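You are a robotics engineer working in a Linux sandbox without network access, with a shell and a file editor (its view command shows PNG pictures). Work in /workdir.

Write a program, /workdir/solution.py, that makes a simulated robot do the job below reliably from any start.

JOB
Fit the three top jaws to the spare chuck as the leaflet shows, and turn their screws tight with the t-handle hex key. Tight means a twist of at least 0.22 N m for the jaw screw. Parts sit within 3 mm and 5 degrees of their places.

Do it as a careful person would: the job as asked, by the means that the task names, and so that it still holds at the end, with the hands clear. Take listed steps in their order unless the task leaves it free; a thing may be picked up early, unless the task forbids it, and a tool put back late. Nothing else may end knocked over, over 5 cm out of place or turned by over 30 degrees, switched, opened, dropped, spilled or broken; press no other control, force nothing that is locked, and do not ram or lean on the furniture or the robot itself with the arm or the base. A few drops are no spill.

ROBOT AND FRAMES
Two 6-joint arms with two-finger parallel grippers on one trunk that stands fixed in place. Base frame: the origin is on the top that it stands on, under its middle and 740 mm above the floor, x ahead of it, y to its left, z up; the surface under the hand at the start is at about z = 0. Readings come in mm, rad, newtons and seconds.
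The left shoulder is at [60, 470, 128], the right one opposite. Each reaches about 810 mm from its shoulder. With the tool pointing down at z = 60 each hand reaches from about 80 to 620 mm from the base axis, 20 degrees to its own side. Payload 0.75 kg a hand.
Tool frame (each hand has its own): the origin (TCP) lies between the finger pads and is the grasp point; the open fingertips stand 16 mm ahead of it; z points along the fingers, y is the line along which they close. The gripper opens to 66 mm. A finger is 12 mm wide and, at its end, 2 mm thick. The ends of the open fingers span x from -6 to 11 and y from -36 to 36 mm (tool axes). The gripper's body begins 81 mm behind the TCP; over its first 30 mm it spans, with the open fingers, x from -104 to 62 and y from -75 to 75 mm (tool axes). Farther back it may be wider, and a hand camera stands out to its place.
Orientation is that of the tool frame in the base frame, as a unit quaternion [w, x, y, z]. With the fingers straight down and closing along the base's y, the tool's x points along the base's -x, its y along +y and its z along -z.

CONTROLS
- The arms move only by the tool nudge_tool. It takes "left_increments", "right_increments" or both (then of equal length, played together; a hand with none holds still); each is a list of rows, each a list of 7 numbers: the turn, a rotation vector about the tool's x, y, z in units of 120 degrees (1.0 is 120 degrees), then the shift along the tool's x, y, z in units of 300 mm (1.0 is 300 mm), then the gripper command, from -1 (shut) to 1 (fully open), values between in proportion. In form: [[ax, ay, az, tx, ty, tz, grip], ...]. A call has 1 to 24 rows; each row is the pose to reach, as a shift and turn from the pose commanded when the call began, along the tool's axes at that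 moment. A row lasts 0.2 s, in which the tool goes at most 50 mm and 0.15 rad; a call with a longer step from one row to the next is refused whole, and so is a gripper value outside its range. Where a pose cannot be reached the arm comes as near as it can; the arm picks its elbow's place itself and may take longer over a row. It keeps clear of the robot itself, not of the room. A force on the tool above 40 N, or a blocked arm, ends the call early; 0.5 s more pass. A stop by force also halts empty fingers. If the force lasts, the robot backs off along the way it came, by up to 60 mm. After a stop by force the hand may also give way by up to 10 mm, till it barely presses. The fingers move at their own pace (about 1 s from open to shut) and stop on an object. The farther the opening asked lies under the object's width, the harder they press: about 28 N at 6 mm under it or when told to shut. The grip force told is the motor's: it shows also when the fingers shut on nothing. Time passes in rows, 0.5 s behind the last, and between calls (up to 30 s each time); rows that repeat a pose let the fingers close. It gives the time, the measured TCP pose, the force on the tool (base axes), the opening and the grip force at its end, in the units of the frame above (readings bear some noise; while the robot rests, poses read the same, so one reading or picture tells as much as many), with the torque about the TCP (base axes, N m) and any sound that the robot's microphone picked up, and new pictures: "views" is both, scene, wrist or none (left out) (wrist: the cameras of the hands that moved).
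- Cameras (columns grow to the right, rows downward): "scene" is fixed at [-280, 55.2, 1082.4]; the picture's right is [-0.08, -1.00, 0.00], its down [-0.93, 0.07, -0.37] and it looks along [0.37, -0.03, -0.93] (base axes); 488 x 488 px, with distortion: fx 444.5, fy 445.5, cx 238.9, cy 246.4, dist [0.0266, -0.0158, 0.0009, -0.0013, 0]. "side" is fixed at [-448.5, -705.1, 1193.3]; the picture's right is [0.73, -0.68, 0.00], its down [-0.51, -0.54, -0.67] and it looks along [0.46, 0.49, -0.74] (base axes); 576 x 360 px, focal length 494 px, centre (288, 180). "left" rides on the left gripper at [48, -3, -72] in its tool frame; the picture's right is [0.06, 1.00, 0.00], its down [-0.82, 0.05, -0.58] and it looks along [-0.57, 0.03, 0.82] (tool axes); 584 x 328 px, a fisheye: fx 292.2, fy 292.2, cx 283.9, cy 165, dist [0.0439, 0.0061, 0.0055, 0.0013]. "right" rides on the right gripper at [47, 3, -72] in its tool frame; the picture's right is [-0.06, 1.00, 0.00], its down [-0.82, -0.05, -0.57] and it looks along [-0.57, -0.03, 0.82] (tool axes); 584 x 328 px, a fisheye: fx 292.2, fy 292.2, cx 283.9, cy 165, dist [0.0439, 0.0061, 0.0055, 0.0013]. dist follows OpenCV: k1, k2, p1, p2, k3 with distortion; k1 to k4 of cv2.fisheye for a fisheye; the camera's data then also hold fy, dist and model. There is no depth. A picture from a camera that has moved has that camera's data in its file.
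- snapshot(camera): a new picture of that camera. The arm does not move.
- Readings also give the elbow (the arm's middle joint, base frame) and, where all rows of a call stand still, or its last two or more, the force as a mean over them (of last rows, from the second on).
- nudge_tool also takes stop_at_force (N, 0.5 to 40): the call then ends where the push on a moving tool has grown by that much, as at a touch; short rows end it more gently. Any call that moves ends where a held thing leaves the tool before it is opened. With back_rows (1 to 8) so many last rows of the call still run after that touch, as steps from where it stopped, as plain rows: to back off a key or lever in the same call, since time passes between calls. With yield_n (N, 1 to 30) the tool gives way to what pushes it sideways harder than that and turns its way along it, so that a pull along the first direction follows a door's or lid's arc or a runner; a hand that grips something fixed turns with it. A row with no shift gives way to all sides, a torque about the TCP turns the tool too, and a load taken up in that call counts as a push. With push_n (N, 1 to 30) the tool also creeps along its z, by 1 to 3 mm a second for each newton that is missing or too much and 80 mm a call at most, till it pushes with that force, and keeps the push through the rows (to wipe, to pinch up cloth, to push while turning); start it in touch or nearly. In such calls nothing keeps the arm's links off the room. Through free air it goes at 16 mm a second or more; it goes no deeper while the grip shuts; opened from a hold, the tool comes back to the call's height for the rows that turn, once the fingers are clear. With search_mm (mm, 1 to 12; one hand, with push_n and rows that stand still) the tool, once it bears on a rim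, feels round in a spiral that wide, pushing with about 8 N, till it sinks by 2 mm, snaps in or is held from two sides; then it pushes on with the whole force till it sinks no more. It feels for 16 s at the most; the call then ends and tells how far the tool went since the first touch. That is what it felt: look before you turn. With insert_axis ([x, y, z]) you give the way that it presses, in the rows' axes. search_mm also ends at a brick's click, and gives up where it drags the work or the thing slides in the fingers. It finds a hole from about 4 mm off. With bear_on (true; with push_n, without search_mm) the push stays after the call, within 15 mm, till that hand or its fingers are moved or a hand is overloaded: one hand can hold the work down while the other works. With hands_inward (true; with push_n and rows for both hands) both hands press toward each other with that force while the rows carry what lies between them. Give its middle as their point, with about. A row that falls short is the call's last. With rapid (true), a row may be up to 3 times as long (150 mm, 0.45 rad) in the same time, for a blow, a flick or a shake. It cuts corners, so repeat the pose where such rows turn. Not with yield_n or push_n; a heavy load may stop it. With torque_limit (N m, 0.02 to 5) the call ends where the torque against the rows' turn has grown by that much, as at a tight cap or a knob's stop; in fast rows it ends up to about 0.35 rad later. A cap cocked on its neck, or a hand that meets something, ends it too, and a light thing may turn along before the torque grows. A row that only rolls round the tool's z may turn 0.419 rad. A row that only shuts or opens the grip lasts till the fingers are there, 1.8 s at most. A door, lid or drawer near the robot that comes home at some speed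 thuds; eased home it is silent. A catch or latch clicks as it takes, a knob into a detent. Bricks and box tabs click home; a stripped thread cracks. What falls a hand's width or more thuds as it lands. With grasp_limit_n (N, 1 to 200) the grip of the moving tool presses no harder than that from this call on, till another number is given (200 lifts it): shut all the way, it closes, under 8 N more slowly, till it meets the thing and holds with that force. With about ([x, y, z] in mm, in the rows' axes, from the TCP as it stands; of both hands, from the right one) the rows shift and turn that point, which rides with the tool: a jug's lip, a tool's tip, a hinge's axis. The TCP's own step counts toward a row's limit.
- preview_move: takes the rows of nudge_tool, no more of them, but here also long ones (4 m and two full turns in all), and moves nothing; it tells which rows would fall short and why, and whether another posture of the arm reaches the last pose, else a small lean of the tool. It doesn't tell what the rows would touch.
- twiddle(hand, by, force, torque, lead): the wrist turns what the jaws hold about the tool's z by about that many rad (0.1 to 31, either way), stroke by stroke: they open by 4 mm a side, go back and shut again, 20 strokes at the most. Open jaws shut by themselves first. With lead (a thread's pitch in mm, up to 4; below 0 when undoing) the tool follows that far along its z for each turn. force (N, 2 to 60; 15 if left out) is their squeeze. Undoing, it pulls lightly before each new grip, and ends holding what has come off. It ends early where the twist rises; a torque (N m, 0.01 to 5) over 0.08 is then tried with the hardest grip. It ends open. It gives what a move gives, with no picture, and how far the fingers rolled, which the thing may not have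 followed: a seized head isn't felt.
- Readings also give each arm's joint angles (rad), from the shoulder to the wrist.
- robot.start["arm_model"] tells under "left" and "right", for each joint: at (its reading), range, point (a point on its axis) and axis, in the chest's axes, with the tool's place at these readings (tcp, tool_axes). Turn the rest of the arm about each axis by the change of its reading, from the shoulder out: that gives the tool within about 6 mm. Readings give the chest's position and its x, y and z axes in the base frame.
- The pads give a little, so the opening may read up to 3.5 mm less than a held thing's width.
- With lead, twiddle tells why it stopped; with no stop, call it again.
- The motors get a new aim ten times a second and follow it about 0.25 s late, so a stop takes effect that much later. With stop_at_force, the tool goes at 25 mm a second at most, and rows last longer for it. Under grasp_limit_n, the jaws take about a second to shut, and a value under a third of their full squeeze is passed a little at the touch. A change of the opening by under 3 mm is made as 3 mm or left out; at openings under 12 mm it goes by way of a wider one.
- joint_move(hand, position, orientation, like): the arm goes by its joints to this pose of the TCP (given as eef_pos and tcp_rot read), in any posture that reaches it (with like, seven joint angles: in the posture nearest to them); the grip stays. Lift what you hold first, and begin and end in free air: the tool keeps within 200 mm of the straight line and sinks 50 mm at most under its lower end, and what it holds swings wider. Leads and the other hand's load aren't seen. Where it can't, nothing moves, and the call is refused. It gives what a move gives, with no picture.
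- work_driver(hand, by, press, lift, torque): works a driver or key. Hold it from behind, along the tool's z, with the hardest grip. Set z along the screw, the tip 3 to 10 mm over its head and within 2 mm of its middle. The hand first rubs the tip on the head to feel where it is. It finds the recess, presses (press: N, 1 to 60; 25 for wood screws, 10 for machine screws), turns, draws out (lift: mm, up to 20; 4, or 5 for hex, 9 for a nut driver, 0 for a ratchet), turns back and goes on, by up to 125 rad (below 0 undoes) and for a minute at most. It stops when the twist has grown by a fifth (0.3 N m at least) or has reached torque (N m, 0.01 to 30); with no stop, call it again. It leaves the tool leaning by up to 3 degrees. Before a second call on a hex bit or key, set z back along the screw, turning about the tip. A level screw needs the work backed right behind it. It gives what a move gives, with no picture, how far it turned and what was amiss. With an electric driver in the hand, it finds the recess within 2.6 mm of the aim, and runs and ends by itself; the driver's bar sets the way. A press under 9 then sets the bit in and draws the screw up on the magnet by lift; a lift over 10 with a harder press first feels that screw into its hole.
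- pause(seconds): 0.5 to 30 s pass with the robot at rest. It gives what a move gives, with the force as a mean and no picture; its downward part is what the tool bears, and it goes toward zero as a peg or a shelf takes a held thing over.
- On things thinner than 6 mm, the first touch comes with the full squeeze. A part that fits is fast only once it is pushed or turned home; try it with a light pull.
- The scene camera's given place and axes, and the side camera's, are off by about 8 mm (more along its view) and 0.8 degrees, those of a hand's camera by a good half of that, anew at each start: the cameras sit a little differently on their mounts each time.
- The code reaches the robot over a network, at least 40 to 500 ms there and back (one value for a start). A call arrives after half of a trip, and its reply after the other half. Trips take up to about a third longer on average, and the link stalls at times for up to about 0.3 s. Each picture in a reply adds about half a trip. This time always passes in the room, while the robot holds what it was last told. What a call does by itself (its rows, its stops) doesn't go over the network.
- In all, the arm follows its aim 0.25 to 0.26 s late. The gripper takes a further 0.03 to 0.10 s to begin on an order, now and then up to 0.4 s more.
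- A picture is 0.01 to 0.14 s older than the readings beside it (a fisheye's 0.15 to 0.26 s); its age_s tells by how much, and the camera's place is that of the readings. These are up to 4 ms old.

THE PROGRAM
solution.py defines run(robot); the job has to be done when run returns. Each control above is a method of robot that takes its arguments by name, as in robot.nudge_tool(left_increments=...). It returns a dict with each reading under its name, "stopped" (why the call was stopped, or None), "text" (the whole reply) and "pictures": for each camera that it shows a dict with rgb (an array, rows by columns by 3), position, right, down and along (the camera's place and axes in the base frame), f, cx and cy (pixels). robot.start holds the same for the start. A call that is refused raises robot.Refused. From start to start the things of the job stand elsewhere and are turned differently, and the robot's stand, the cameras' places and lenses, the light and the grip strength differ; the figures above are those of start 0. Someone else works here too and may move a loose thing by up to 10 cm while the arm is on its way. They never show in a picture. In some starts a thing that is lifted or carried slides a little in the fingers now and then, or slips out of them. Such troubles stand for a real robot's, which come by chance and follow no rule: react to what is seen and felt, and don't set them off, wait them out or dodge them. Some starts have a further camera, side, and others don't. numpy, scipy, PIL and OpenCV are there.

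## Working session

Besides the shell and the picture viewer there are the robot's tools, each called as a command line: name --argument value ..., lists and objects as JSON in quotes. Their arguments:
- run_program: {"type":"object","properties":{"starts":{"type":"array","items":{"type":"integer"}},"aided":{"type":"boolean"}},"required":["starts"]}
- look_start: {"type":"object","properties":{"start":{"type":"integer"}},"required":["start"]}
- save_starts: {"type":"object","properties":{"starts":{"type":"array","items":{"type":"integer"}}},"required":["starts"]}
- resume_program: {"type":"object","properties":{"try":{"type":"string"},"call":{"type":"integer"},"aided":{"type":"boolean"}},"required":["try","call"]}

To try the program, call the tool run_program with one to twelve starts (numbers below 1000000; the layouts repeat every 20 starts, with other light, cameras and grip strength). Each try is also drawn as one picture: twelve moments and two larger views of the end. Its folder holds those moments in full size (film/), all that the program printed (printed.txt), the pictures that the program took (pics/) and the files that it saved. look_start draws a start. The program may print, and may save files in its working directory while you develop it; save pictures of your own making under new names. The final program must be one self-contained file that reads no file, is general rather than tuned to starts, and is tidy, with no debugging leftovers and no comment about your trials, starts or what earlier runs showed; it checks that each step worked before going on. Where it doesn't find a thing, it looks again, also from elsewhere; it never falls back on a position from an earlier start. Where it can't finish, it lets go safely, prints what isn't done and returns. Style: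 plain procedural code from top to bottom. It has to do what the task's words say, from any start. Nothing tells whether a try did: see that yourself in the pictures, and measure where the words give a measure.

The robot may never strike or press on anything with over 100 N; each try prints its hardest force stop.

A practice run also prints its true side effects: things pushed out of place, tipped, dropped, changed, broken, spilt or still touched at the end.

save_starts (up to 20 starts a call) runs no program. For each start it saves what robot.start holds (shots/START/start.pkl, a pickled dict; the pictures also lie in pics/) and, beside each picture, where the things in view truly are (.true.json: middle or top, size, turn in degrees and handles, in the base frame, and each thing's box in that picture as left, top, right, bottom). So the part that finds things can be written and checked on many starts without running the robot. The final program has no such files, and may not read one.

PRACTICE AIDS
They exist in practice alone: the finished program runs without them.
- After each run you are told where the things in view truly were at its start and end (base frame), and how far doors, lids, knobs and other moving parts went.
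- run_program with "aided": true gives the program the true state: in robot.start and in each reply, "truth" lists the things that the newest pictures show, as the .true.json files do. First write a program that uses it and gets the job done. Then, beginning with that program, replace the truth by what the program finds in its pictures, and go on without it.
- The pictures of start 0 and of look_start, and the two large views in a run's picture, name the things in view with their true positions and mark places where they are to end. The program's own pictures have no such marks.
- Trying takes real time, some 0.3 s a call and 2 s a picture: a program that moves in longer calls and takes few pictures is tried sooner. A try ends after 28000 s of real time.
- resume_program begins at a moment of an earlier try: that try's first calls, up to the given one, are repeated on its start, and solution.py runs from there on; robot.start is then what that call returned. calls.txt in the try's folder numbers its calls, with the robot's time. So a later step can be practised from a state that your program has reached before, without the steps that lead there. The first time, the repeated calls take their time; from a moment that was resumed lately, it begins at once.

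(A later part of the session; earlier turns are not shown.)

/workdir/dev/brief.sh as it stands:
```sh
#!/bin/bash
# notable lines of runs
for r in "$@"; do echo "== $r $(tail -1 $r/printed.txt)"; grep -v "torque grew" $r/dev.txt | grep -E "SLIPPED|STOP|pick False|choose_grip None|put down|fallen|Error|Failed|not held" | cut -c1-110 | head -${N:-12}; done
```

run_program --starts '[100,101,103,104,105,106,107,108,109,110,111,112]'

```text
start 100: the program ran to its end; ended at 2037 s after 1153 calls; force stops 0; side effects: none; picture: runs/049_start100/film.png
truly, at the start (base frame, mm): t-nut middle [34.0, 176.0, 9.0], turned -36.0 degrees; top jaw middle [206.0, 184.0, 20.0], turned -16.0 degrees; t-nut middle [174.0, 255.0, 9.0], turned -34.0 degrees; top jaw middle [112.0, 175.0, 20.0], turned 20.0 degrees; t-nut middle [177.0, 342.0, 9.0], turned -16.0 degrees; top jaw middle [243.0, 339.0, 20.0], turned -35.0 degrees; jaw screw middle [50.0, -195.0, 21.0], turned -90.0 degrees; jaw screw middle [50.0, -240.0, 21.0], turned -90.0 degrees; jaw screw middle [50.0, -285.0, 21.0], turned -90.0 degrees; t-handle hex key middle [180.0, -250.0, 57.0], turned -90.0 degrees
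truly, at the end (base frame, mm): t-nut middle [91.0, 0.0, 72.0], turned 179.0 degrees; top jaw middle [187.0, 47.0, 98.0], turned 60.0 degrees; t-nut middle [194.0, -60.0, 73.0], turned -62.0 degrees; top jaw middle [106.0, 0.0, 98.0], turned 179.0 degrees; t-nut middle [195.0, 60.0, 72.0], turned -121.0 degrees; top jaw middle [187.0, -46.0, 98.0], turned -61.0 degrees; jaw screw middle [91.0, 0.0, 91.0], turned 6.0 degrees; jaw screw middle [194.0, -60.0, 91.0], turned -101.0 degrees; jaw screw middle [195.0, 60.0, 91.0], turned 23.0 degrees; t-handle hex key middle [179.0, -250.0, 57.0], turned -90.0 degrees; leaflet middle [463.0, -22.0, 133.0], turned -101.0 degrees
All three jaws are fitted and tight, and the key is back in its holder.
calls 1153 time 2037 cpu 58

start 101: the program ran to its end; ended at 1840 s after 1328 calls; force stops 0; side effects: none; picture: runs/049_start101/film.png
truly, at the start (base frame, mm): t-nut middle [140.0, 180.0, 9.0], turned -10.0 degrees; top jaw middle [211.0, 131.0, 20.0], turned 40.0 degrees; t-nut middle [137.0, 237.0, 9.0], turned -30.0 degrees; top jaw middle [259.0, 246.0, 20.0], turned 22.0 degrees; t-nut middle [1.0, 196.0, 9.0], turned 5.0 degrees; top jaw middle [185.0, 309.0, 20.0], turned -3.0 degrees; jaw screw middle [50.0, -195.0, 21.0], turned -90.0 degrees; jaw screw middle [50.0, -240.0, 21.0], turned -90.0 degrees; jaw screw middle [50.0, -285.0, 21.0], turned -90.0 degrees; leaflet middle [388.0, -63.0, 133.0], turned -89.0 degrees; t-handle hex key middle [180.0, -250.0, 57.0], turned -90.0 degrees
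truly, at the end (base frame, mm): t-nut middle [195.0, 60.0, 72.0], turned 60.0 degrees; top jaw middle [187.0, 47.0, 98.0], turned 60.0 degrees; t-nut middle [194.0, -60.0, 73.0], turned -62.0 degrees; top jaw middle [187.0, -46.0, 98.0], turned -61.0 degrees; t-nut middle [91.0, 0.0, 72.0], turned 178.0 degrees; top jaw middle [106.0, 0.0, 98.0], turned 180.0 degrees; jaw screw middle [195.0, 60.0, 91.0], turned -8.0 degrees; jaw screw middle [194.0, -60.0, 91.0], turned -123.0 degrees; jaw screw middle [91.0, 0.0, 91.0], turned -29.0 degrees; t-handle hex key middle [180.0, -250.0, 57.0], turned 90.0 degrees; leaflet middle [388.0, -63.0, 133.0], turned -89.0 degrees
All three jaws are fitted and tight, and the key is back in its holder.
calls 1328 time 1840 cpu 60

start 103: the program ran to its end; ended at 1691 s after 1287 calls; force stops 0; side effects: none; picture: runs/049_start103/film.png
truly, at the start (base frame, mm): t-nut middle [160.0, 207.0, 9.0], turned 13.0 degrees; top jaw middle [229.0, 132.0, 20.0], turned -8.0 degrees; t-nut middle [0.0, 224.0, 9.0], turned -16.0 degrees; top jaw middle [142.0, 150.0, 20.0], turned 10.0 degrees; t-nut middle [36.0, 330.0, 9.0], turned 13.0 degrees; top jaw middle [106.0, 296.0, 20.0], turned -4.0 degrees; jaw screw middle [50.0, -195.0, 21.0], turned -90.0 degrees; jaw screw middle [50.0, -240.0, 21.0], turned -90.0 degrees; jaw screw middle [50.0, -285.0, 21.0], turned -90.0 degrees; t-handle hex key middle [180.0, -250.0, 57.0], turned -90.0 degrees
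truly, at the end (base frame, mm): t-nut middle [195.0, 60.0, 72.0], turned -122.0 degrees; top jaw middle [187.0, 47.0, 98.0], turned 59.0 degrees; t-nut middle [90.0, 0.0, 72.0], turned 178.0 degrees; top jaw middle [106.0, 0.0, 98.0], turned 179.0 degrees; t-nut middle [195.0, -60.0, 72.0], turned -61.0 degrees; top jaw middle [187.0, -47.0, 98.0], turned -61.0 degrees; jaw screw middle [195.0, -60.0, 91.0], turned -22.0 degrees; jaw screw middle [195.0, 60.0, 91.0], turned -24.0 degrees; jaw screw middle [90.0, 0.0, 91.0], turned -12.0 degrees; t-handle hex key middle [182.0, -249.0, 57.0], turned -90.0 degrees; leaflet middle [404.0, 18.0, 133.0], turned -83.0 degrees
All three jaws are fitted and tight, and the key is back in its holder.
calls 1287 time 1691 cpu 59

start 104: the program ran to its end; ended at 1608 s after 1217 calls; force stops 0; side effects: none; picture: runs/049_start104/film.png
truly, at the start (base frame, mm): t-nut middle [127.0, 248.0, 9.0], turned -18.0 degrees; top jaw middle [243.0, 125.0, 20.0], turned -21.0 degrees; t-nut middle [11.0, 133.0, 9.0], turned -11.0 degrees; top jaw middle [208.0, 254.0, 20.0], turned -4.0 degrees; t-nut middle [13.0, 191.0, 9.0], turned -14.0 degrees; top jaw middle [211.0, 198.0, 20.0], turned 13.0 degrees; jaw screw middle [50.0, -195.0, 21.0], turned -90.0 degrees; jaw screw middle [50.0, -240.0, 21.0], turned -90.0 degrees; jaw screw middle [50.0, -285.0, 21.0], turned -90.0 degrees; leaflet middle [441.0, -109.0, 133.0], turned -95.0 degrees; t-handle hex key middle [180.0, -250.0, 57.0], turned -90.0 degrees
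truly, at the end (base frame, mm): t-nut middle [91.0, 0.0, 72.0], turned 179.0 degrees; top jaw middle [106.0, 0.0, 98.0], turned 180.0 degrees; t-nut middle [195.0, 60.0, 73.0], turned 58.0 degrees; top jaw middle [186.0, 47.0, 98.0], turned 59.0 degrees; t-nut middle [195.0, -60.0, 73.0], turned -62.0 degrees; top jaw middle [187.0, -46.0, 98.0], turned -60.0 degrees; jaw screw middle [91.0, 0.0, 91.0], turned 10.0 degrees; jaw screw middle [195.0, 60.0, 91.0], turned -92.0 degrees; jaw screw middle [195.0, -60.0, 91.0], turned -120.0 degrees; t-handle hex key middle [180.0, -250.0, 57.0], turned -90.0 degrees; leaflet middle [441.0, -109.0, 133.0], turned -95.0 degrees
All three jaws are fitted and tight, and the key is back in its holder.
calls 1217 time 1608 cpu 57

start 105: the program ran to its end; ended at 1906 s after 1238 calls; force stops 0; side effects: none; picture: runs/049_start105/film.png
truly, at the start (base frame, mm): t-nut middle [85.0, 201.0, 9.0], turned 8.0 degrees; top jaw middle [178.0, 188.0, 20.0], turned 0.0 degrees; t-nut middle [61.0, 160.0, 9.0], turned -19.0 degrees; top jaw middle [159.0, 254.0, 20.0], turned -6.0 degrees; t-nut middle [-2.0, 218.0, 9.0], turned -21.0 degrees; top jaw middle [135.0, 339.0, 20.0], turned -22.0 degrees; jaw screw middle [50.0, -195.0, 21.0], turned -90.0 degrees; jaw screw middle [50.0, -240.0, 21.0], turned -90.0 degrees; jaw screw middle [50.0, -285.0, 21.0], turned -90.0 degrees; leaflet middle [380.0, 64.0, 133.0], turned -81.0 degrees; t-handle hex key middle [180.0, -250.0, 57.0], turned -90.0 degrees
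truly, at the end (base frame, mm): t-nut middle [194.0, -60.0, 72.0], turned -60.0 degrees; top jaw middle [187.0, -47.0, 98.0], turned -60.0 degrees; t-nut middle [195.0, 60.0, 72.0], turned 58.0 degrees; top jaw middle [106.0, 0.0, 98.0], turned 179.0 degrees; t-nut middle [91.0, 0.0, 72.0], turned 178.0 degrees; top jaw middle [186.0, 47.0, 98.0], turned 59.0 degrees; jaw screw middle [195.0, 60.0, 91.0], turned -18.0 degrees; jaw screw middle [194.0, -60.0, 91.0], turned 25.0 degrees; jaw screw middle [91.0, 0.0, 91.0], turned -9.0 degrees; t-handle hex key middle [180.0, -249.0, 57.0], turned -90.0 degrees; leaflet middle [380.0, 64.0, 133.0], turned -81.0 degrees
All three jaws are fitted and tight, and the key is back in its holder.
calls 1238 time 1906 cpu 61

start 106: the program ran to its end; ended at 52 s after 42 calls; force stops 0; side effects: none; picture: runs/049_start106/film.png
truly, at the start (base frame, mm): t-nut middle [101.0, 152.0, 9.0], turned -14.0 degrees; top jaw middle [222.0, 207.0, 20.0], turned 5.0 degrees; t-nut middle [6.0, 123.0, 9.0], turned 33.0 degrees; top jaw middle [104.0, 213.0, 20.0], turned -3.0 degrees; t-nut middle [32.0, 288.0, 9.0], turned 29.0 degrees; top jaw middle [150.0, 297.0, 20.0], turned 31.0 degrees; jaw screw middle [50.0, -195.0, 21.0], turned -90.0 degrees; jaw screw middle [50.0, -240.0, 21.0], turned -90.0 degrees; jaw screw middle [50.0, -285.0, 21.0], turned -90.0 degrees; leaflet middle [393.0, -113.0, 133.0], turned -91.0 degrees; t-handle hex key middle [180.0, -250.0, 57.0], turned -90.0 degrees
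truly, at the end (base frame, mm): t-nut middle [101.0, 152.0, 9.0], turned -14.0 degrees; top jaw middle [222.0, 207.0, 20.0], turned 5.0 degrees; t-nut middle [6.0, 123.0, 9.0], turned 33.0 degrees; top jaw middle [104.0, 213.0, 20.0], turned -3.0 degrees; t-nut middle [32.0, 288.0, 9.0], turned 29.0 degrees; top jaw middle [150.0, 297.0, 20.0], turned 31.0 degrees; jaw screw middle [50.0, -195.0, 21.0], turned -90.0 degrees; jaw screw middle [50.0, -240.0, 21.0], turned -90.0 degrees; jaw screw middle [50.0, -285.0, 21.0], turned -90.0 degrees; t-handle hex key middle [180.0, -250.0, 57.0], turned -90.0 degrees; leaflet middle [393.0, -113.0, 133.0], turned -91.0 degrees
Stopped: the right camera does not show its fingers.
T-nuts not in their slots: 3
jaws not set: 3
screws not put in: 3
screws not tight: 3
calls 42 time 52 cpu 2

start 107: the program ran to its end; ended at 1875 s after 1361 calls; force stops 0; side effects: none; picture: runs/049_start107/film.png
truly, at the start (base frame, mm): t-nut middle [52.0, 157.0, 9.0], turned -2.0 degrees; top jaw middle [286.0, 192.0, 20.0], turned -22.0 degrees; t-nut middle [176.0, 180.0, 9.0], turned 21.0 degrees; top jaw middle [269.0, 258.0, 20.0], turned -15.0 degrees; t-nut middle [79.0, 340.0, 9.0], turned -22.0 degrees; top jaw middle [131.0, 262.0, 20.0], turned 32.0 degrees; jaw screw middle [50.0, -195.0, 21.0], turned -90.0 degrees; jaw screw middle [50.0, -240.0, 21.0], turned -90.0 degrees; jaw screw middle [50.0, -285.0, 21.0], turned -90.0 degrees; leaflet middle [456.0, -94.0, 133.0], turned -90.0 degrees; t-handle hex key middle [180.0, -250.0, 57.0], turned -90.0 degrees
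truly, at the end (base frame, mm): t-nut middle [195.0, -59.0, 72.0], turned -60.0 degrees; top jaw middle [187.0, -46.0, 98.0], turned -60.0 degrees; t-nut middle [90.0, 0.0, 73.0], turned 178.0 degrees; top jaw middle [187.0, 47.0, 98.0], turned 59.0 degrees; t-nut middle [195.0, 60.0, 73.0], turned -122.0 degrees; top jaw middle [106.0, 0.0, 98.0], turned 179.0 degrees; jaw screw middle [195.0, -59.0, 91.0], turned -1.0 degrees; jaw screw middle [90.0, 0.0, 91.0], turned -92.0 degrees; jaw screw middle [195.0, 60.0, 91.0], turned -71.0 degrees; t-handle hex key middle [179.0, -250.0, 57.0], turned -90.0 degrees; leaflet middle [456.0, -94.0, 133.0], turned -90.0 degrees
All three jaws are fitted and tight, and the key is back in its holder.
calls 1361 time 1875 cpu 69

start 108: the program ran to its end; ended at 1968 s after 1412 calls; force stops 0; side effects: none; picture: runs/049_start108/film.png
truly, at the start (base frame, mm): t-nut middle [15.0, 172.0, 9.0], turned 12.0 degrees; top jaw middle [185.0, 137.0, 20.0], turned 33.0 degrees; t-nut middle [4.0, 232.0, 9.0], turned -18.0 degrees; top jaw middle [177.0, 238.0, 20.0], turned -30.0 degrees; t-nut middle [55.0, 306.0, 9.0], turned -3.0 degrees; top jaw middle [248.0, 365.0, 20.0], turned -26.0 degrees; jaw screw middle [50.0, -195.0, 21.0], turned -90.0 degrees; jaw screw middle [50.0, -240.0, 21.0], turned -90.0 degrees; jaw screw middle [50.0, -285.0, 21.0], turned -90.0 degrees; t-handle hex key middle [180.0, -250.0, 57.0], turned -90.0 degrees; leaflet middle [411.0, 35.0, 133.0], turned -82.0 degrees
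truly, at the end (base frame, mm): t-nut middle [91.0, 0.0, 72.0], turned 179.0 degrees; top jaw middle [187.0, 47.0, 98.0], turned 60.0 degrees; t-nut middle [195.0, -60.0, 72.0], turned -62.0 degrees; top jaw middle [187.0, -47.0, 98.0], turned -60.0 degrees; t-nut middle [195.0, 60.0, 73.0], turned -121.0 degrees; top jaw middle [106.0, 0.0, 98.0], turned 180.0 degrees; jaw screw middle [195.0, 60.0, 91.0], turned -68.0 degrees; jaw screw middle [195.0, -60.0, 91.0], turned -24.0 degrees; jaw screw middle [91.0, 0.0, 91.0], turned 9.0 degrees; t-handle hex key middle [182.0, -250.0, 57.0], turned -90.0 degrees; leaflet middle [411.0, 35.0, 133.0], turned -82.0 degrees
All three jaws are fitted and tight, and the key is back in its holder.
calls 1412 time 1968 cpu 84

start 109: the program ran to its end; ended at 1820 s after 1348 calls; force stops 0; side effects: none; picture: runs/049_start109/film.png
truly, at the start (base frame, mm): t-nut middle [21.0, 179.0, 9.0], turned -20.0 degrees; top jaw middle [159.0, 120.0, 20.0], turned 35.0 degrees; t-nut middle [6.0, 247.0, 9.0], turned 11.0 degrees; top jaw middle [169.0, 227.0, 20.0], turned 29.0 degrees; t-nut middle [7.0, 314.0, 9.0], turned -4.0 degrees; top jaw middle [157.0, 342.0, 20.0], turned 14.0 degrees; jaw screw middle [50.0, -195.0, 21.0], turned -90.0 degrees; jaw screw middle [50.0, -240.0, 21.0], turned -90.0 degrees; jaw screw middle [50.0, -285.0, 21.0], turned -90.0 degrees; t-handle hex key middle [180.0, -250.0, 57.0], turned -90.0 degrees; leaflet middle [399.0, 44.0, 133.0], turned -99.0 degrees
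truly, at the end (base frame, mm): t-nut middle [91.0, 0.0, 72.0], turned -2.0 degrees; top jaw middle [187.0, 47.0, 98.0], turned 59.0 degrees; t-nut middle [195.0, -60.0, 72.0], turned -61.0 degrees; top jaw middle [106.0, 0.0, 98.0], turned 179.0 degrees; t-nut middle [195.0, 60.0, 72.0], turned 59.0 degrees; top jaw middle [187.0, -46.0, 98.0], turned -61.0 degrees; jaw screw middle [195.0, 60.0, 91.0], turned -18.0 degrees; jaw screw middle [91.0, 0.0, 91.0], turned 13.0 degrees; jaw screw middle [195.0, -60.0, 91.0], turned -21.0 degrees; t-handle hex key middle [180.0, -250.0, 57.0], turned -90.0 degrees; leaflet middle [399.0, 44.0, 133.0], turned -99.0 degrees
All three jaws are fitted and tight, and the key is back in its holder.
calls 1348 time 1820 cpu 68

start 110: the program ran to its end; ended at 1822 s after 1154 calls; force stops 0; side effects: none; picture: runs/049_start110/film.png
truly, at the start (base frame, mm): t-nut middle [112.0, 117.0, 9.0], turned -39.0 degrees; top jaw middle [155.0, 188.0, 20.0], turned 21.0 degrees; t-nut middle [27.0, 243.0, 9.0], turned 2.0 degrees; top jaw middle [286.0, 254.0, 20.0], turned 3.0 degrees; t-nut middle [72.0, 297.0, 9.0], turned 6.0 degrees; top jaw middle [215.0, 321.0, 20.0], turned 32.0 degrees; jaw screw middle [50.0, -195.0, 21.0], turned -90.0 degrees; jaw screw middle [50.0, -240.0, 21.0], turned -90.0 degrees; jaw screw middle [50.0, -285.0, 21.0], turned -90.0 degrees; t-handle hex key middle [180.0, -250.0, 57.0], turned -90.0 degrees; leaflet middle [412.0, -117.0, 133.0], turned -78.0 degrees
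truly, at the end (base frame, mm): t-nut middle [195.0, 60.0, 72.0], turned 60.0 degrees; top jaw middle [187.0, 46.0, 98.0], turned 60.0 degrees; top jaw middle [107.0, 0.0, 98.0], turned -180.0 degrees; t-nut middle [195.0, -60.0, 72.0], turned -61.0 degrees; top jaw middle [187.0, -46.0, 98.0], turned -61.0 degrees; jaw screw middle [195.0, -60.0, 94.0], turned 59.0 degrees; jaw screw middle [91.0, 0.0, 95.0], turned -29.0 degrees; jaw screw middle [195.0, 60.0, 95.0], turned -14.0 degrees; t-handle hex key middle [180.0, -248.0, 57.0], turned -91.0 degrees; leaflet middle [412.0, -117.0, 133.0], turned -78.0 degrees
Stopped: a screw did not get tight.
T-nuts not in their slots: 0
jaws not set: 0
screws not put in: 0
screws not tight: 3
calls 1154 time 1822 cpu 54

start 111: the program ran to its end; ended at 2632 s after 1563 calls; force stops 2, the hardest at 54 N; side effects: none; picture: runs/049_start111/film.png
truly, at the start (base frame, mm): t-nut middle [32.0, 86.0, 9.0], turned 23.0 degrees; top jaw middle [239.0, 88.0, 20.0], turned 7.0 degrees; t-nut middle [135.0, 244.0, 9.0], turned -15.0 degrees; top jaw middle [176.0, 154.0, 20.0], turned 26.0 degrees; t-nut middle [-5.0, 285.0, 9.0], turned -33.0 degrees; top jaw middle [139.0, 325.0, 20.0], turned -29.0 degrees; jaw screw middle [50.0, -245.0, 21.0], turned -90.0 degrees; jaw screw middle [50.0, -290.0, 21.0], turned -90.0 degrees; jaw screw middle [50.0, -335.0, 21.0], turned -90.0 degrees; t-handle hex key middle [180.0, -300.0, 57.0], turned -90.0 degrees; leaflet middle [451.0, 41.0, 133.0], turned -102.0 degrees
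truly, at the end (base frame, mm): t-nut middle [195.0, 10.0, 72.0], turned -122.0 degrees; top jaw middle [187.0, -97.0, 98.0], turned -60.0 degrees; t-nut middle [195.0, -110.0, 72.0], turned -61.0 degrees; top jaw middle [107.0, -50.0, 98.0], turned 180.0 degrees; t-nut middle [91.0, -50.0, 72.0], turned -2.0 degrees; top jaw middle [187.0, -3.0, 98.0], turned 60.0 degrees; jaw screw middle [195.0, -110.0, 91.0], turned -19.0 degrees; jaw screw middle [91.0, -50.0, 91.0], turned -10.0 degrees; jaw screw middle [195.0, 10.0, 91.0], turned 72.0 degrees; t-handle hex key middle [182.0, -299.0, 57.0], turned -87.0 degrees; leaflet middle [451.0, 41.0, 133.0], turned -102.0 degrees
Stopped: a screw did not get tight.
T-nuts not in their slots: 0
jaws not set: 0
screws not put in: 0
screws not tight: 1
The right hand could not be cleared: right
calls 1563 time 2632 cpu 88

start 112: the program ran to its end; ended at 1684 s after 1154 calls; force stops 0; side effects: none; picture: runs/049_start112/film.png
truly, at the start (base frame, mm): t-nut middle [14.0, 138.0, 9.0], turned 16.0 degrees; top jaw middle [260.0, 124.0, 20.0], turned 4.0 degrees; t-nut middle [140.0, 209.0, 9.0], turned -13.0 degrees; top jaw middle [133.0, 147.0, 20.0], turned 5.0 degrees; t-nut middle [98.0, 344.0, 9.0], turned -1.0 degrees; top jaw middle [224.0, 278.0, 20.0], turned -44.0 degrees; jaw screw middle [50.0, -195.0, 21.0], turned -90.0 degrees; jaw screw middle [50.0, -240.0, 21.0], turned -90.0 degrees; jaw screw middle [50.0, -285.0, 21.0], turned -90.0 degrees; leaflet middle [463.0, 102.0, 133.0], turned -79.0 degrees; t-handle hex key middle [180.0, -250.0, 57.0], turned -90.0 degrees
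truly, at the end (base frame, mm): t-nut middle [90.0, 0.0, 72.0], turned 179.0 degrees; top jaw middle [187.0, 47.0, 98.0], turned 60.0 degrees; t-nut middle [194.0, -60.0, 72.0], turned -61.0 degrees; top jaw middle [187.0, -46.0, 98.0], turned -60.0 degrees; t-nut middle [194.0, 60.0, 72.0], turned 60.0 degrees; top jaw middle [106.0, 0.0, 98.0], turned 179.0 degrees; jaw screw middle [194.0, 60.0, 91.0], turned 7.0 degrees; jaw screw middle [90.0, 0.0, 91.0], turned 13.0 degrees; jaw screw middle [194.0, -60.0, 91.0], turned -21.0 degrees; t-handle hex key middle [179.0, -250.0, 57.0], turned -90.0 degrees; leaflet middle [463.0, 102.0, 133.0], turned -79.0 degrees
All three jaws are fitted and tight, and the key is back in its holder.
calls 1154 time 1684 cpu 59
```

```bash
cd /workdir; python3 dev/keystat.py runs/049_*; N=6 dev/brief.sh runs/049_* | grep -v fallen; sed -n '/checkpoint screw2/,$p' runs/049_start110/dev.txt | grep -v "  tip " | cut -c1-150 | head -70
```

```text
049_start100 [5, 5, 5, 1]  x -3.6..0.9 z 42.9..54.2
049_start101 [7, 4, 4, 2]  x -3.8..1.1 z 44.1..53.3
049_start103 [4, 5, 5, 2]  x -0.9..1.7 z 50.2..54.3
049_start104 [6, 4, 4, 2]  x -1.6..-0.1 z 51.5..53.9
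049_start105 [5, 5, 5, 1]  x -1.7..0.9 z 42.8..53.1
049_start107 [4, 7, 6, 1]  x -1.2..1.5 z 43.0..54.2
049_start108 [4, 6, 6, 1]  x -1.2..2.2 z 43.4..54.3
049_start109 [7, 7, 5, 1]  x -0.9..0.5 z 51.9..54.4
049_start110 [] 20 x -2.5..-0.7 z 48.2..52.4
049_start111 [4, 4] 20 x -2.9..4.0 z 32.4..53.5
049_start112 [5, 4, 5, 1]  x -1.4..1.1 z 50.3..53.6
0 0.7 76 0.75
0.7 1.2 73 0.64
1.2 1.7 33 0.3
1.7 2.2 10 0.4
2.2 2.8 3 0.33
2.8 3.5 1 1.0
3.5 9 0 
drift mean [ 0.07  0.39 -3.13] sd [0.74 0.89 1.3 ]
quarter of drop Counter({9: 75, 0: 65, 1: 23, 2: 23, 3: 10})
== runs/049_start100 calls 1153 time 2037 cpu 58
[264 461s] pick False
== runs/049_start101 calls 1328 time 1840 cpu 60
[196 268s] pick False
[1250 1717s] SLIPPED (174.7,-279.1,136.5 yaw -91.6 lean 167.5)
== runs/049_start103 calls 1287 time 1691 cpu 59
[152 196s] put down (221.3,350.8,2.8 yaw 29.6 lean 10.4) 38 0.0
[320 394s] pick False
== runs/049_start104 calls 1217 time 1608 cpu 57
== runs/049_start105 calls 1238 time 1906 cpu 61
[364 505s] choose_grip None
[389 555s] put down (160.5,229.9,0.5 yaw -179.8 lean 0.9) -12 0.0
== runs/049_start106 calls 42 time 52 cpu 2
    raise Failed(f"the {hand} camera does not show its fingers")
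<run_path>.Failed: the right camera does not show its fingers
== runs/049_start107 calls 1361 time 1875 cpu 69
[95 126s] pick False
[314 401s]   STOP nudge_tool stopped in row 5 (left hand): the held thing left the tool; the commanded pose is
[314 401s] SLIPPED (134.3,264.7,86.0 yaw -148.2 lean 169.5)
[453 557s]   STOP nudge_tool stopped in row 8 (left hand): the held thing left the tool; the commanded pose is
[453 557s] SLIPPED (270.2,261.9,123.8 yaw 165.5 lean 170.4)
== runs/049_start108 calls 1412 time 1968 cpu 84
[150 220s] put down (76.4,232.1,7.4 yaw 149.8 lean 29.5) 38 0.0
== runs/049_start109 calls 1348 time 1820 cpu 68
[324 401s] choose_grip None
[349 441s] put down (160.2,229.9,0.4 yaw -60.0 lean 0.7) -24 0.0
[438 528s] choose_grip None
[462 572s] put down (159.8,230.1,0.4 yaw 179.9 lean 0.7) -24 0.0
== runs/049_start110 calls 1154 time 1822 cpu 54
[144 235s] put down (280.0,407.1,5.2 yaw -90.2 lean 20.1) 38 0.0
    raise Failed("a screw did not get tight")
<run_path>.Failed: a screw did not get tight
== runs/049_start111 calls 1563 time 2632 cpu 88
[909 1491s]   STOP nudge_tool stopped in row 9 (right hand): the held thing left the tool; the commanded pose 
    raise Failed("a screw did not get tight")
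<run_path>.Failed: a screw did not get tight
[1550 2606s]   STOP nudge_tool stopped in row 15 (right hand): the force on the tool passed its limit at 46 N 
[1557 2620s]   STOP nudge_tool stopped in row 7 (right hand): the force on the tool passed its limit at 54 N (
== runs/049_start112 calls 1154 time 1684 cpu 59
[228 323s] choose_grip None
[237 340s] pick False
[661 925s] checkpoint screw2
[667 934s] key 0.92 (173.5,-250.4,7.4 yaw 90.3 lean 0.1)
[670 938s] key 0.92 (173.6,-250.6,7.1 yaw 90.3 lean 0.3)
[674 947s] key held 9.0 (0.3,0.1,53.2 yaw 179.9 lean 179.9)
[683 964s] arc 75 135
[686 966s]       miss [ 1.2 -0.5  0.4]
[689 972s]       miss [ 0.2 -0.4  0.6]
[692 977s]       miss [ 0.8 -1.1  1.6]
[695 982s]       miss [ 0.2 -0.8  1.1]
[695 982s] sighted [-0.9  0.2 -0.9 -1.1  0.4 -0.1] rest [-0.   0.   0.   0.1  0.  -0.2  0.   0.1] load [-0.7  0.1 52.4]
[697 985s] over (0.3,0.6,34.7 yaw -127.1 lean 0.3)
[698 987s] down (-0.1,-0.3,31.1 yaw -126.6 lean 0.4) 32.0
[699 991s]     [-0.5  0.5] [-0.6  0.  29.9] [0.0, -0.4, -1.1] 0.04 8.3 0.3
[700 994s]     [0.1 0.5] [ 0.3 -0.3 30. ] [-1.1, 2.3, 4.2] 0.01 8.3 0.3
[701 997s]     [ 1.  -0.8] [ 0.6 -0.2 30. ] [-0.9, 0.1, 5.6] 0.01 8.3 0.5
[706 1003s]       miss [ 1.3 -0.7  2.5]
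[709 1008s]       miss [ 0.1 -1.3  1.8]
[712 1014s]       miss [-0.7 -2.8  2.5]
[715 1019s]       miss [-1.4 -1.3  3. ]
[715 1019s] sighted [-1.4 -0.3 -2.7  0.5  1.  -0.3] rest [ 0.  -0.  -0.   0.  -0.  -0.1 -0.   0.1] load [-2.1 -0.1 49.7]
[719 1025s] over (0.4,0.3,34.7 yaw -127.0 lean 1.2)
[720 1026s] down (0.5,0.6,32.6 yaw -127.4 lean 1.1) 32.0
[721 1030s]     [0.1 3.1] [-1.4  1.2 33. ] [0.5, 2.2, 4.1] 0.0 8.3 0.4
[722 1034s]     [1.  2.2] [ 0.8  2.4 32.9] [0.3, 2.7, 6.6] 0.03 8.3 0.5
[723 1037s]     [2.4 0.3] [ 1.8 -1.  32.7] [-0.6, 0.3, 2.5] 0.01 8.3 0.6
[728 1043s]       miss [-0.  0. -0.]
[731 1048s]       miss [-0.1 -0.   0.1]
[734 1054s]       miss [ 0.   0.  -0.1]
[737 1059s]       miss [ 0.2 -0.1  0.3]
[737 1059s] sighted [-0.1  0.1 -0.2 -0.1 -0.2 -0. ] rest [ 0.   0.  -0.  -0.  -0.   0.1 -0.  -0.1] load [-2.2 -0.1 49.5]
[739 1062s] over (0.3,0.5,35.3 yaw -127.0 lean 1.2)
[740 1064s] down (0.5,0.6,32.9 yaw -127.0 lean 1.6) 32.0
[741 1068s]     [-0.1  3.2] [-1.   1.3 32.9] [-0.2, 0.6, 1.4] 0.01 8.3 0.5
[742 1071s]     [1.4 2.4] [ 0.4  1.9 32.7] [0.4, -0.5, 4.8] 0.03 8.3 0.6
[743 1074s]     [ 2.1 -0.2] [ 1.4 -0.9 32.7] [0.9, 3.5, 7.6] 0.02 8.3 0.7
[748 1080s]       miss [0.3 0.2 0.2]
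[751 1086s]       miss [ 0.1  0.3 -0.2]
[754 1091s]       miss [-0.  -0.1  0.1]
[757 1096s]       miss [-0.2  0.1 -0.1]
[757 1096s] sighted [-0.2 -0.2 -0.  -0.1 -0.1 -0. ] rest [ 0.  -0.1 -0.   0.  -0.  -0.1 -0.   0.1] load [-2.4 -0.3 49.5]
[760 1100s] over (0.3,-0.2,34.5 yaw -127.4 lean 1.5)
[761 1102s] down (0.7,0.9,32.7 yaw -127.0 lean 1.2) 32.0
[762 1106s]     [0.2 3.9] [-0.9  2.5 32.9] [-0.4, 1.2, 3.6] 0.05 8.3 0.1
[763 1109s]     [1.9 3.6] [ 1.6  3.1 32.7] [0.9, 4.3, 5.2] 0.01 8.3 0.1
[764 1112s]     [3.3 0.7] [ 1.8 -1.3 32.7] [1.5, 3.7, 2.8] 0.03 8.3 0.6
[769 1118s]       miss [-0.6 -0.   0.3]
[772 1124s]       miss [-0.3  0.   0.1]
[775 1129s]       miss [ 0.2 -0.1  0. ]
[778 1134s]       miss [0.3 0.3 0. ]
[778 1134s] sighted [ 0.2  0.3 -0.2  0.2 -0.4 -0. ] rest [ 0.  -0.2 -0.1  0.1  0.1  0.   0.   0.1] load [-2.2  0.1 49.3]
[780 1138s] over (-0.3,0.2,35.4 yaw -127.2 lean 1.2)
[781 1139s] down (0.4,0.9,33.3 yaw -127.3 lean 1.1) 32.0
[782 1143s]     [-0.4  3.6] [-0.5  1.8 33.2] [0.0, 1.3, 4.9] -0.02 8.3 0.3
[783 1146s]     [1.9 3.2] [ 1.6  2.8 33.1] [0.6, 1.4, 2.7] 0.01 8.3 0.3
[784 1150s]     [3.5 0.7] [ 3.4 -1.7 32.9] [0.9, 2.4, 9.7] -0.01 8.3 0.6
[789 1155s]       miss [ 0.2 -0.   0.3]
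[792 1160s]       miss [0.3 0.2 0.2]
[795 1166s]       miss [0.1 0.1 0.1]
[798 1171s]       miss [ 0.1  0.2 -0.4]
[798 1171s] sighted [ 0.  -0.2  0.1 -0.3  0.1  0. ] rest [ 0.  -0.1 -0.  -0.  -0.  -0.1 -0.   0.2] load [-2.2 -0.2 49.3]
[802 1177s] over (-1.2,-0.4,34.4 yaw -127.0 lean 1.7)
[803 1178s] down (-1.3,0.8,32.9 yaw -126.8 lean 1.3) 32.0
[804 1182s]     [-1.8  3.5] [-0.6 -0.9 33. ] [-0.3, -0.9, -0.8] 0.04 8.3 0.8
[805 1185s]     [1.9 0.2] [ 2.2  2.3 32.8] [0.0, 2.1, 9.9] 0.01 8.3 0.3
[806 1188s]     [3.9 0.2] [ 2.6 -0.3 32.9] [-0.5, -0.6, 0.3] 0.03 8.3 0.4
[811 1195s]       miss [-0.3 -0.1  0.3]
[814 1200s]       miss [ 0.5 -0.1 -0. ]
[817 1205s]       miss [ 0.   0.  -0.1]
[820 1211s]       miss [-0.2 -0.2 -0.1]
[820 1211s] sighted [ 0.6 -0.1  0.4  0.3  0.9  0. ] rest [-0.1  0.1  0.1  0.1 -0.  -0.1 -0.  -0.1] load [-1.6 -0.3 49.7]
```

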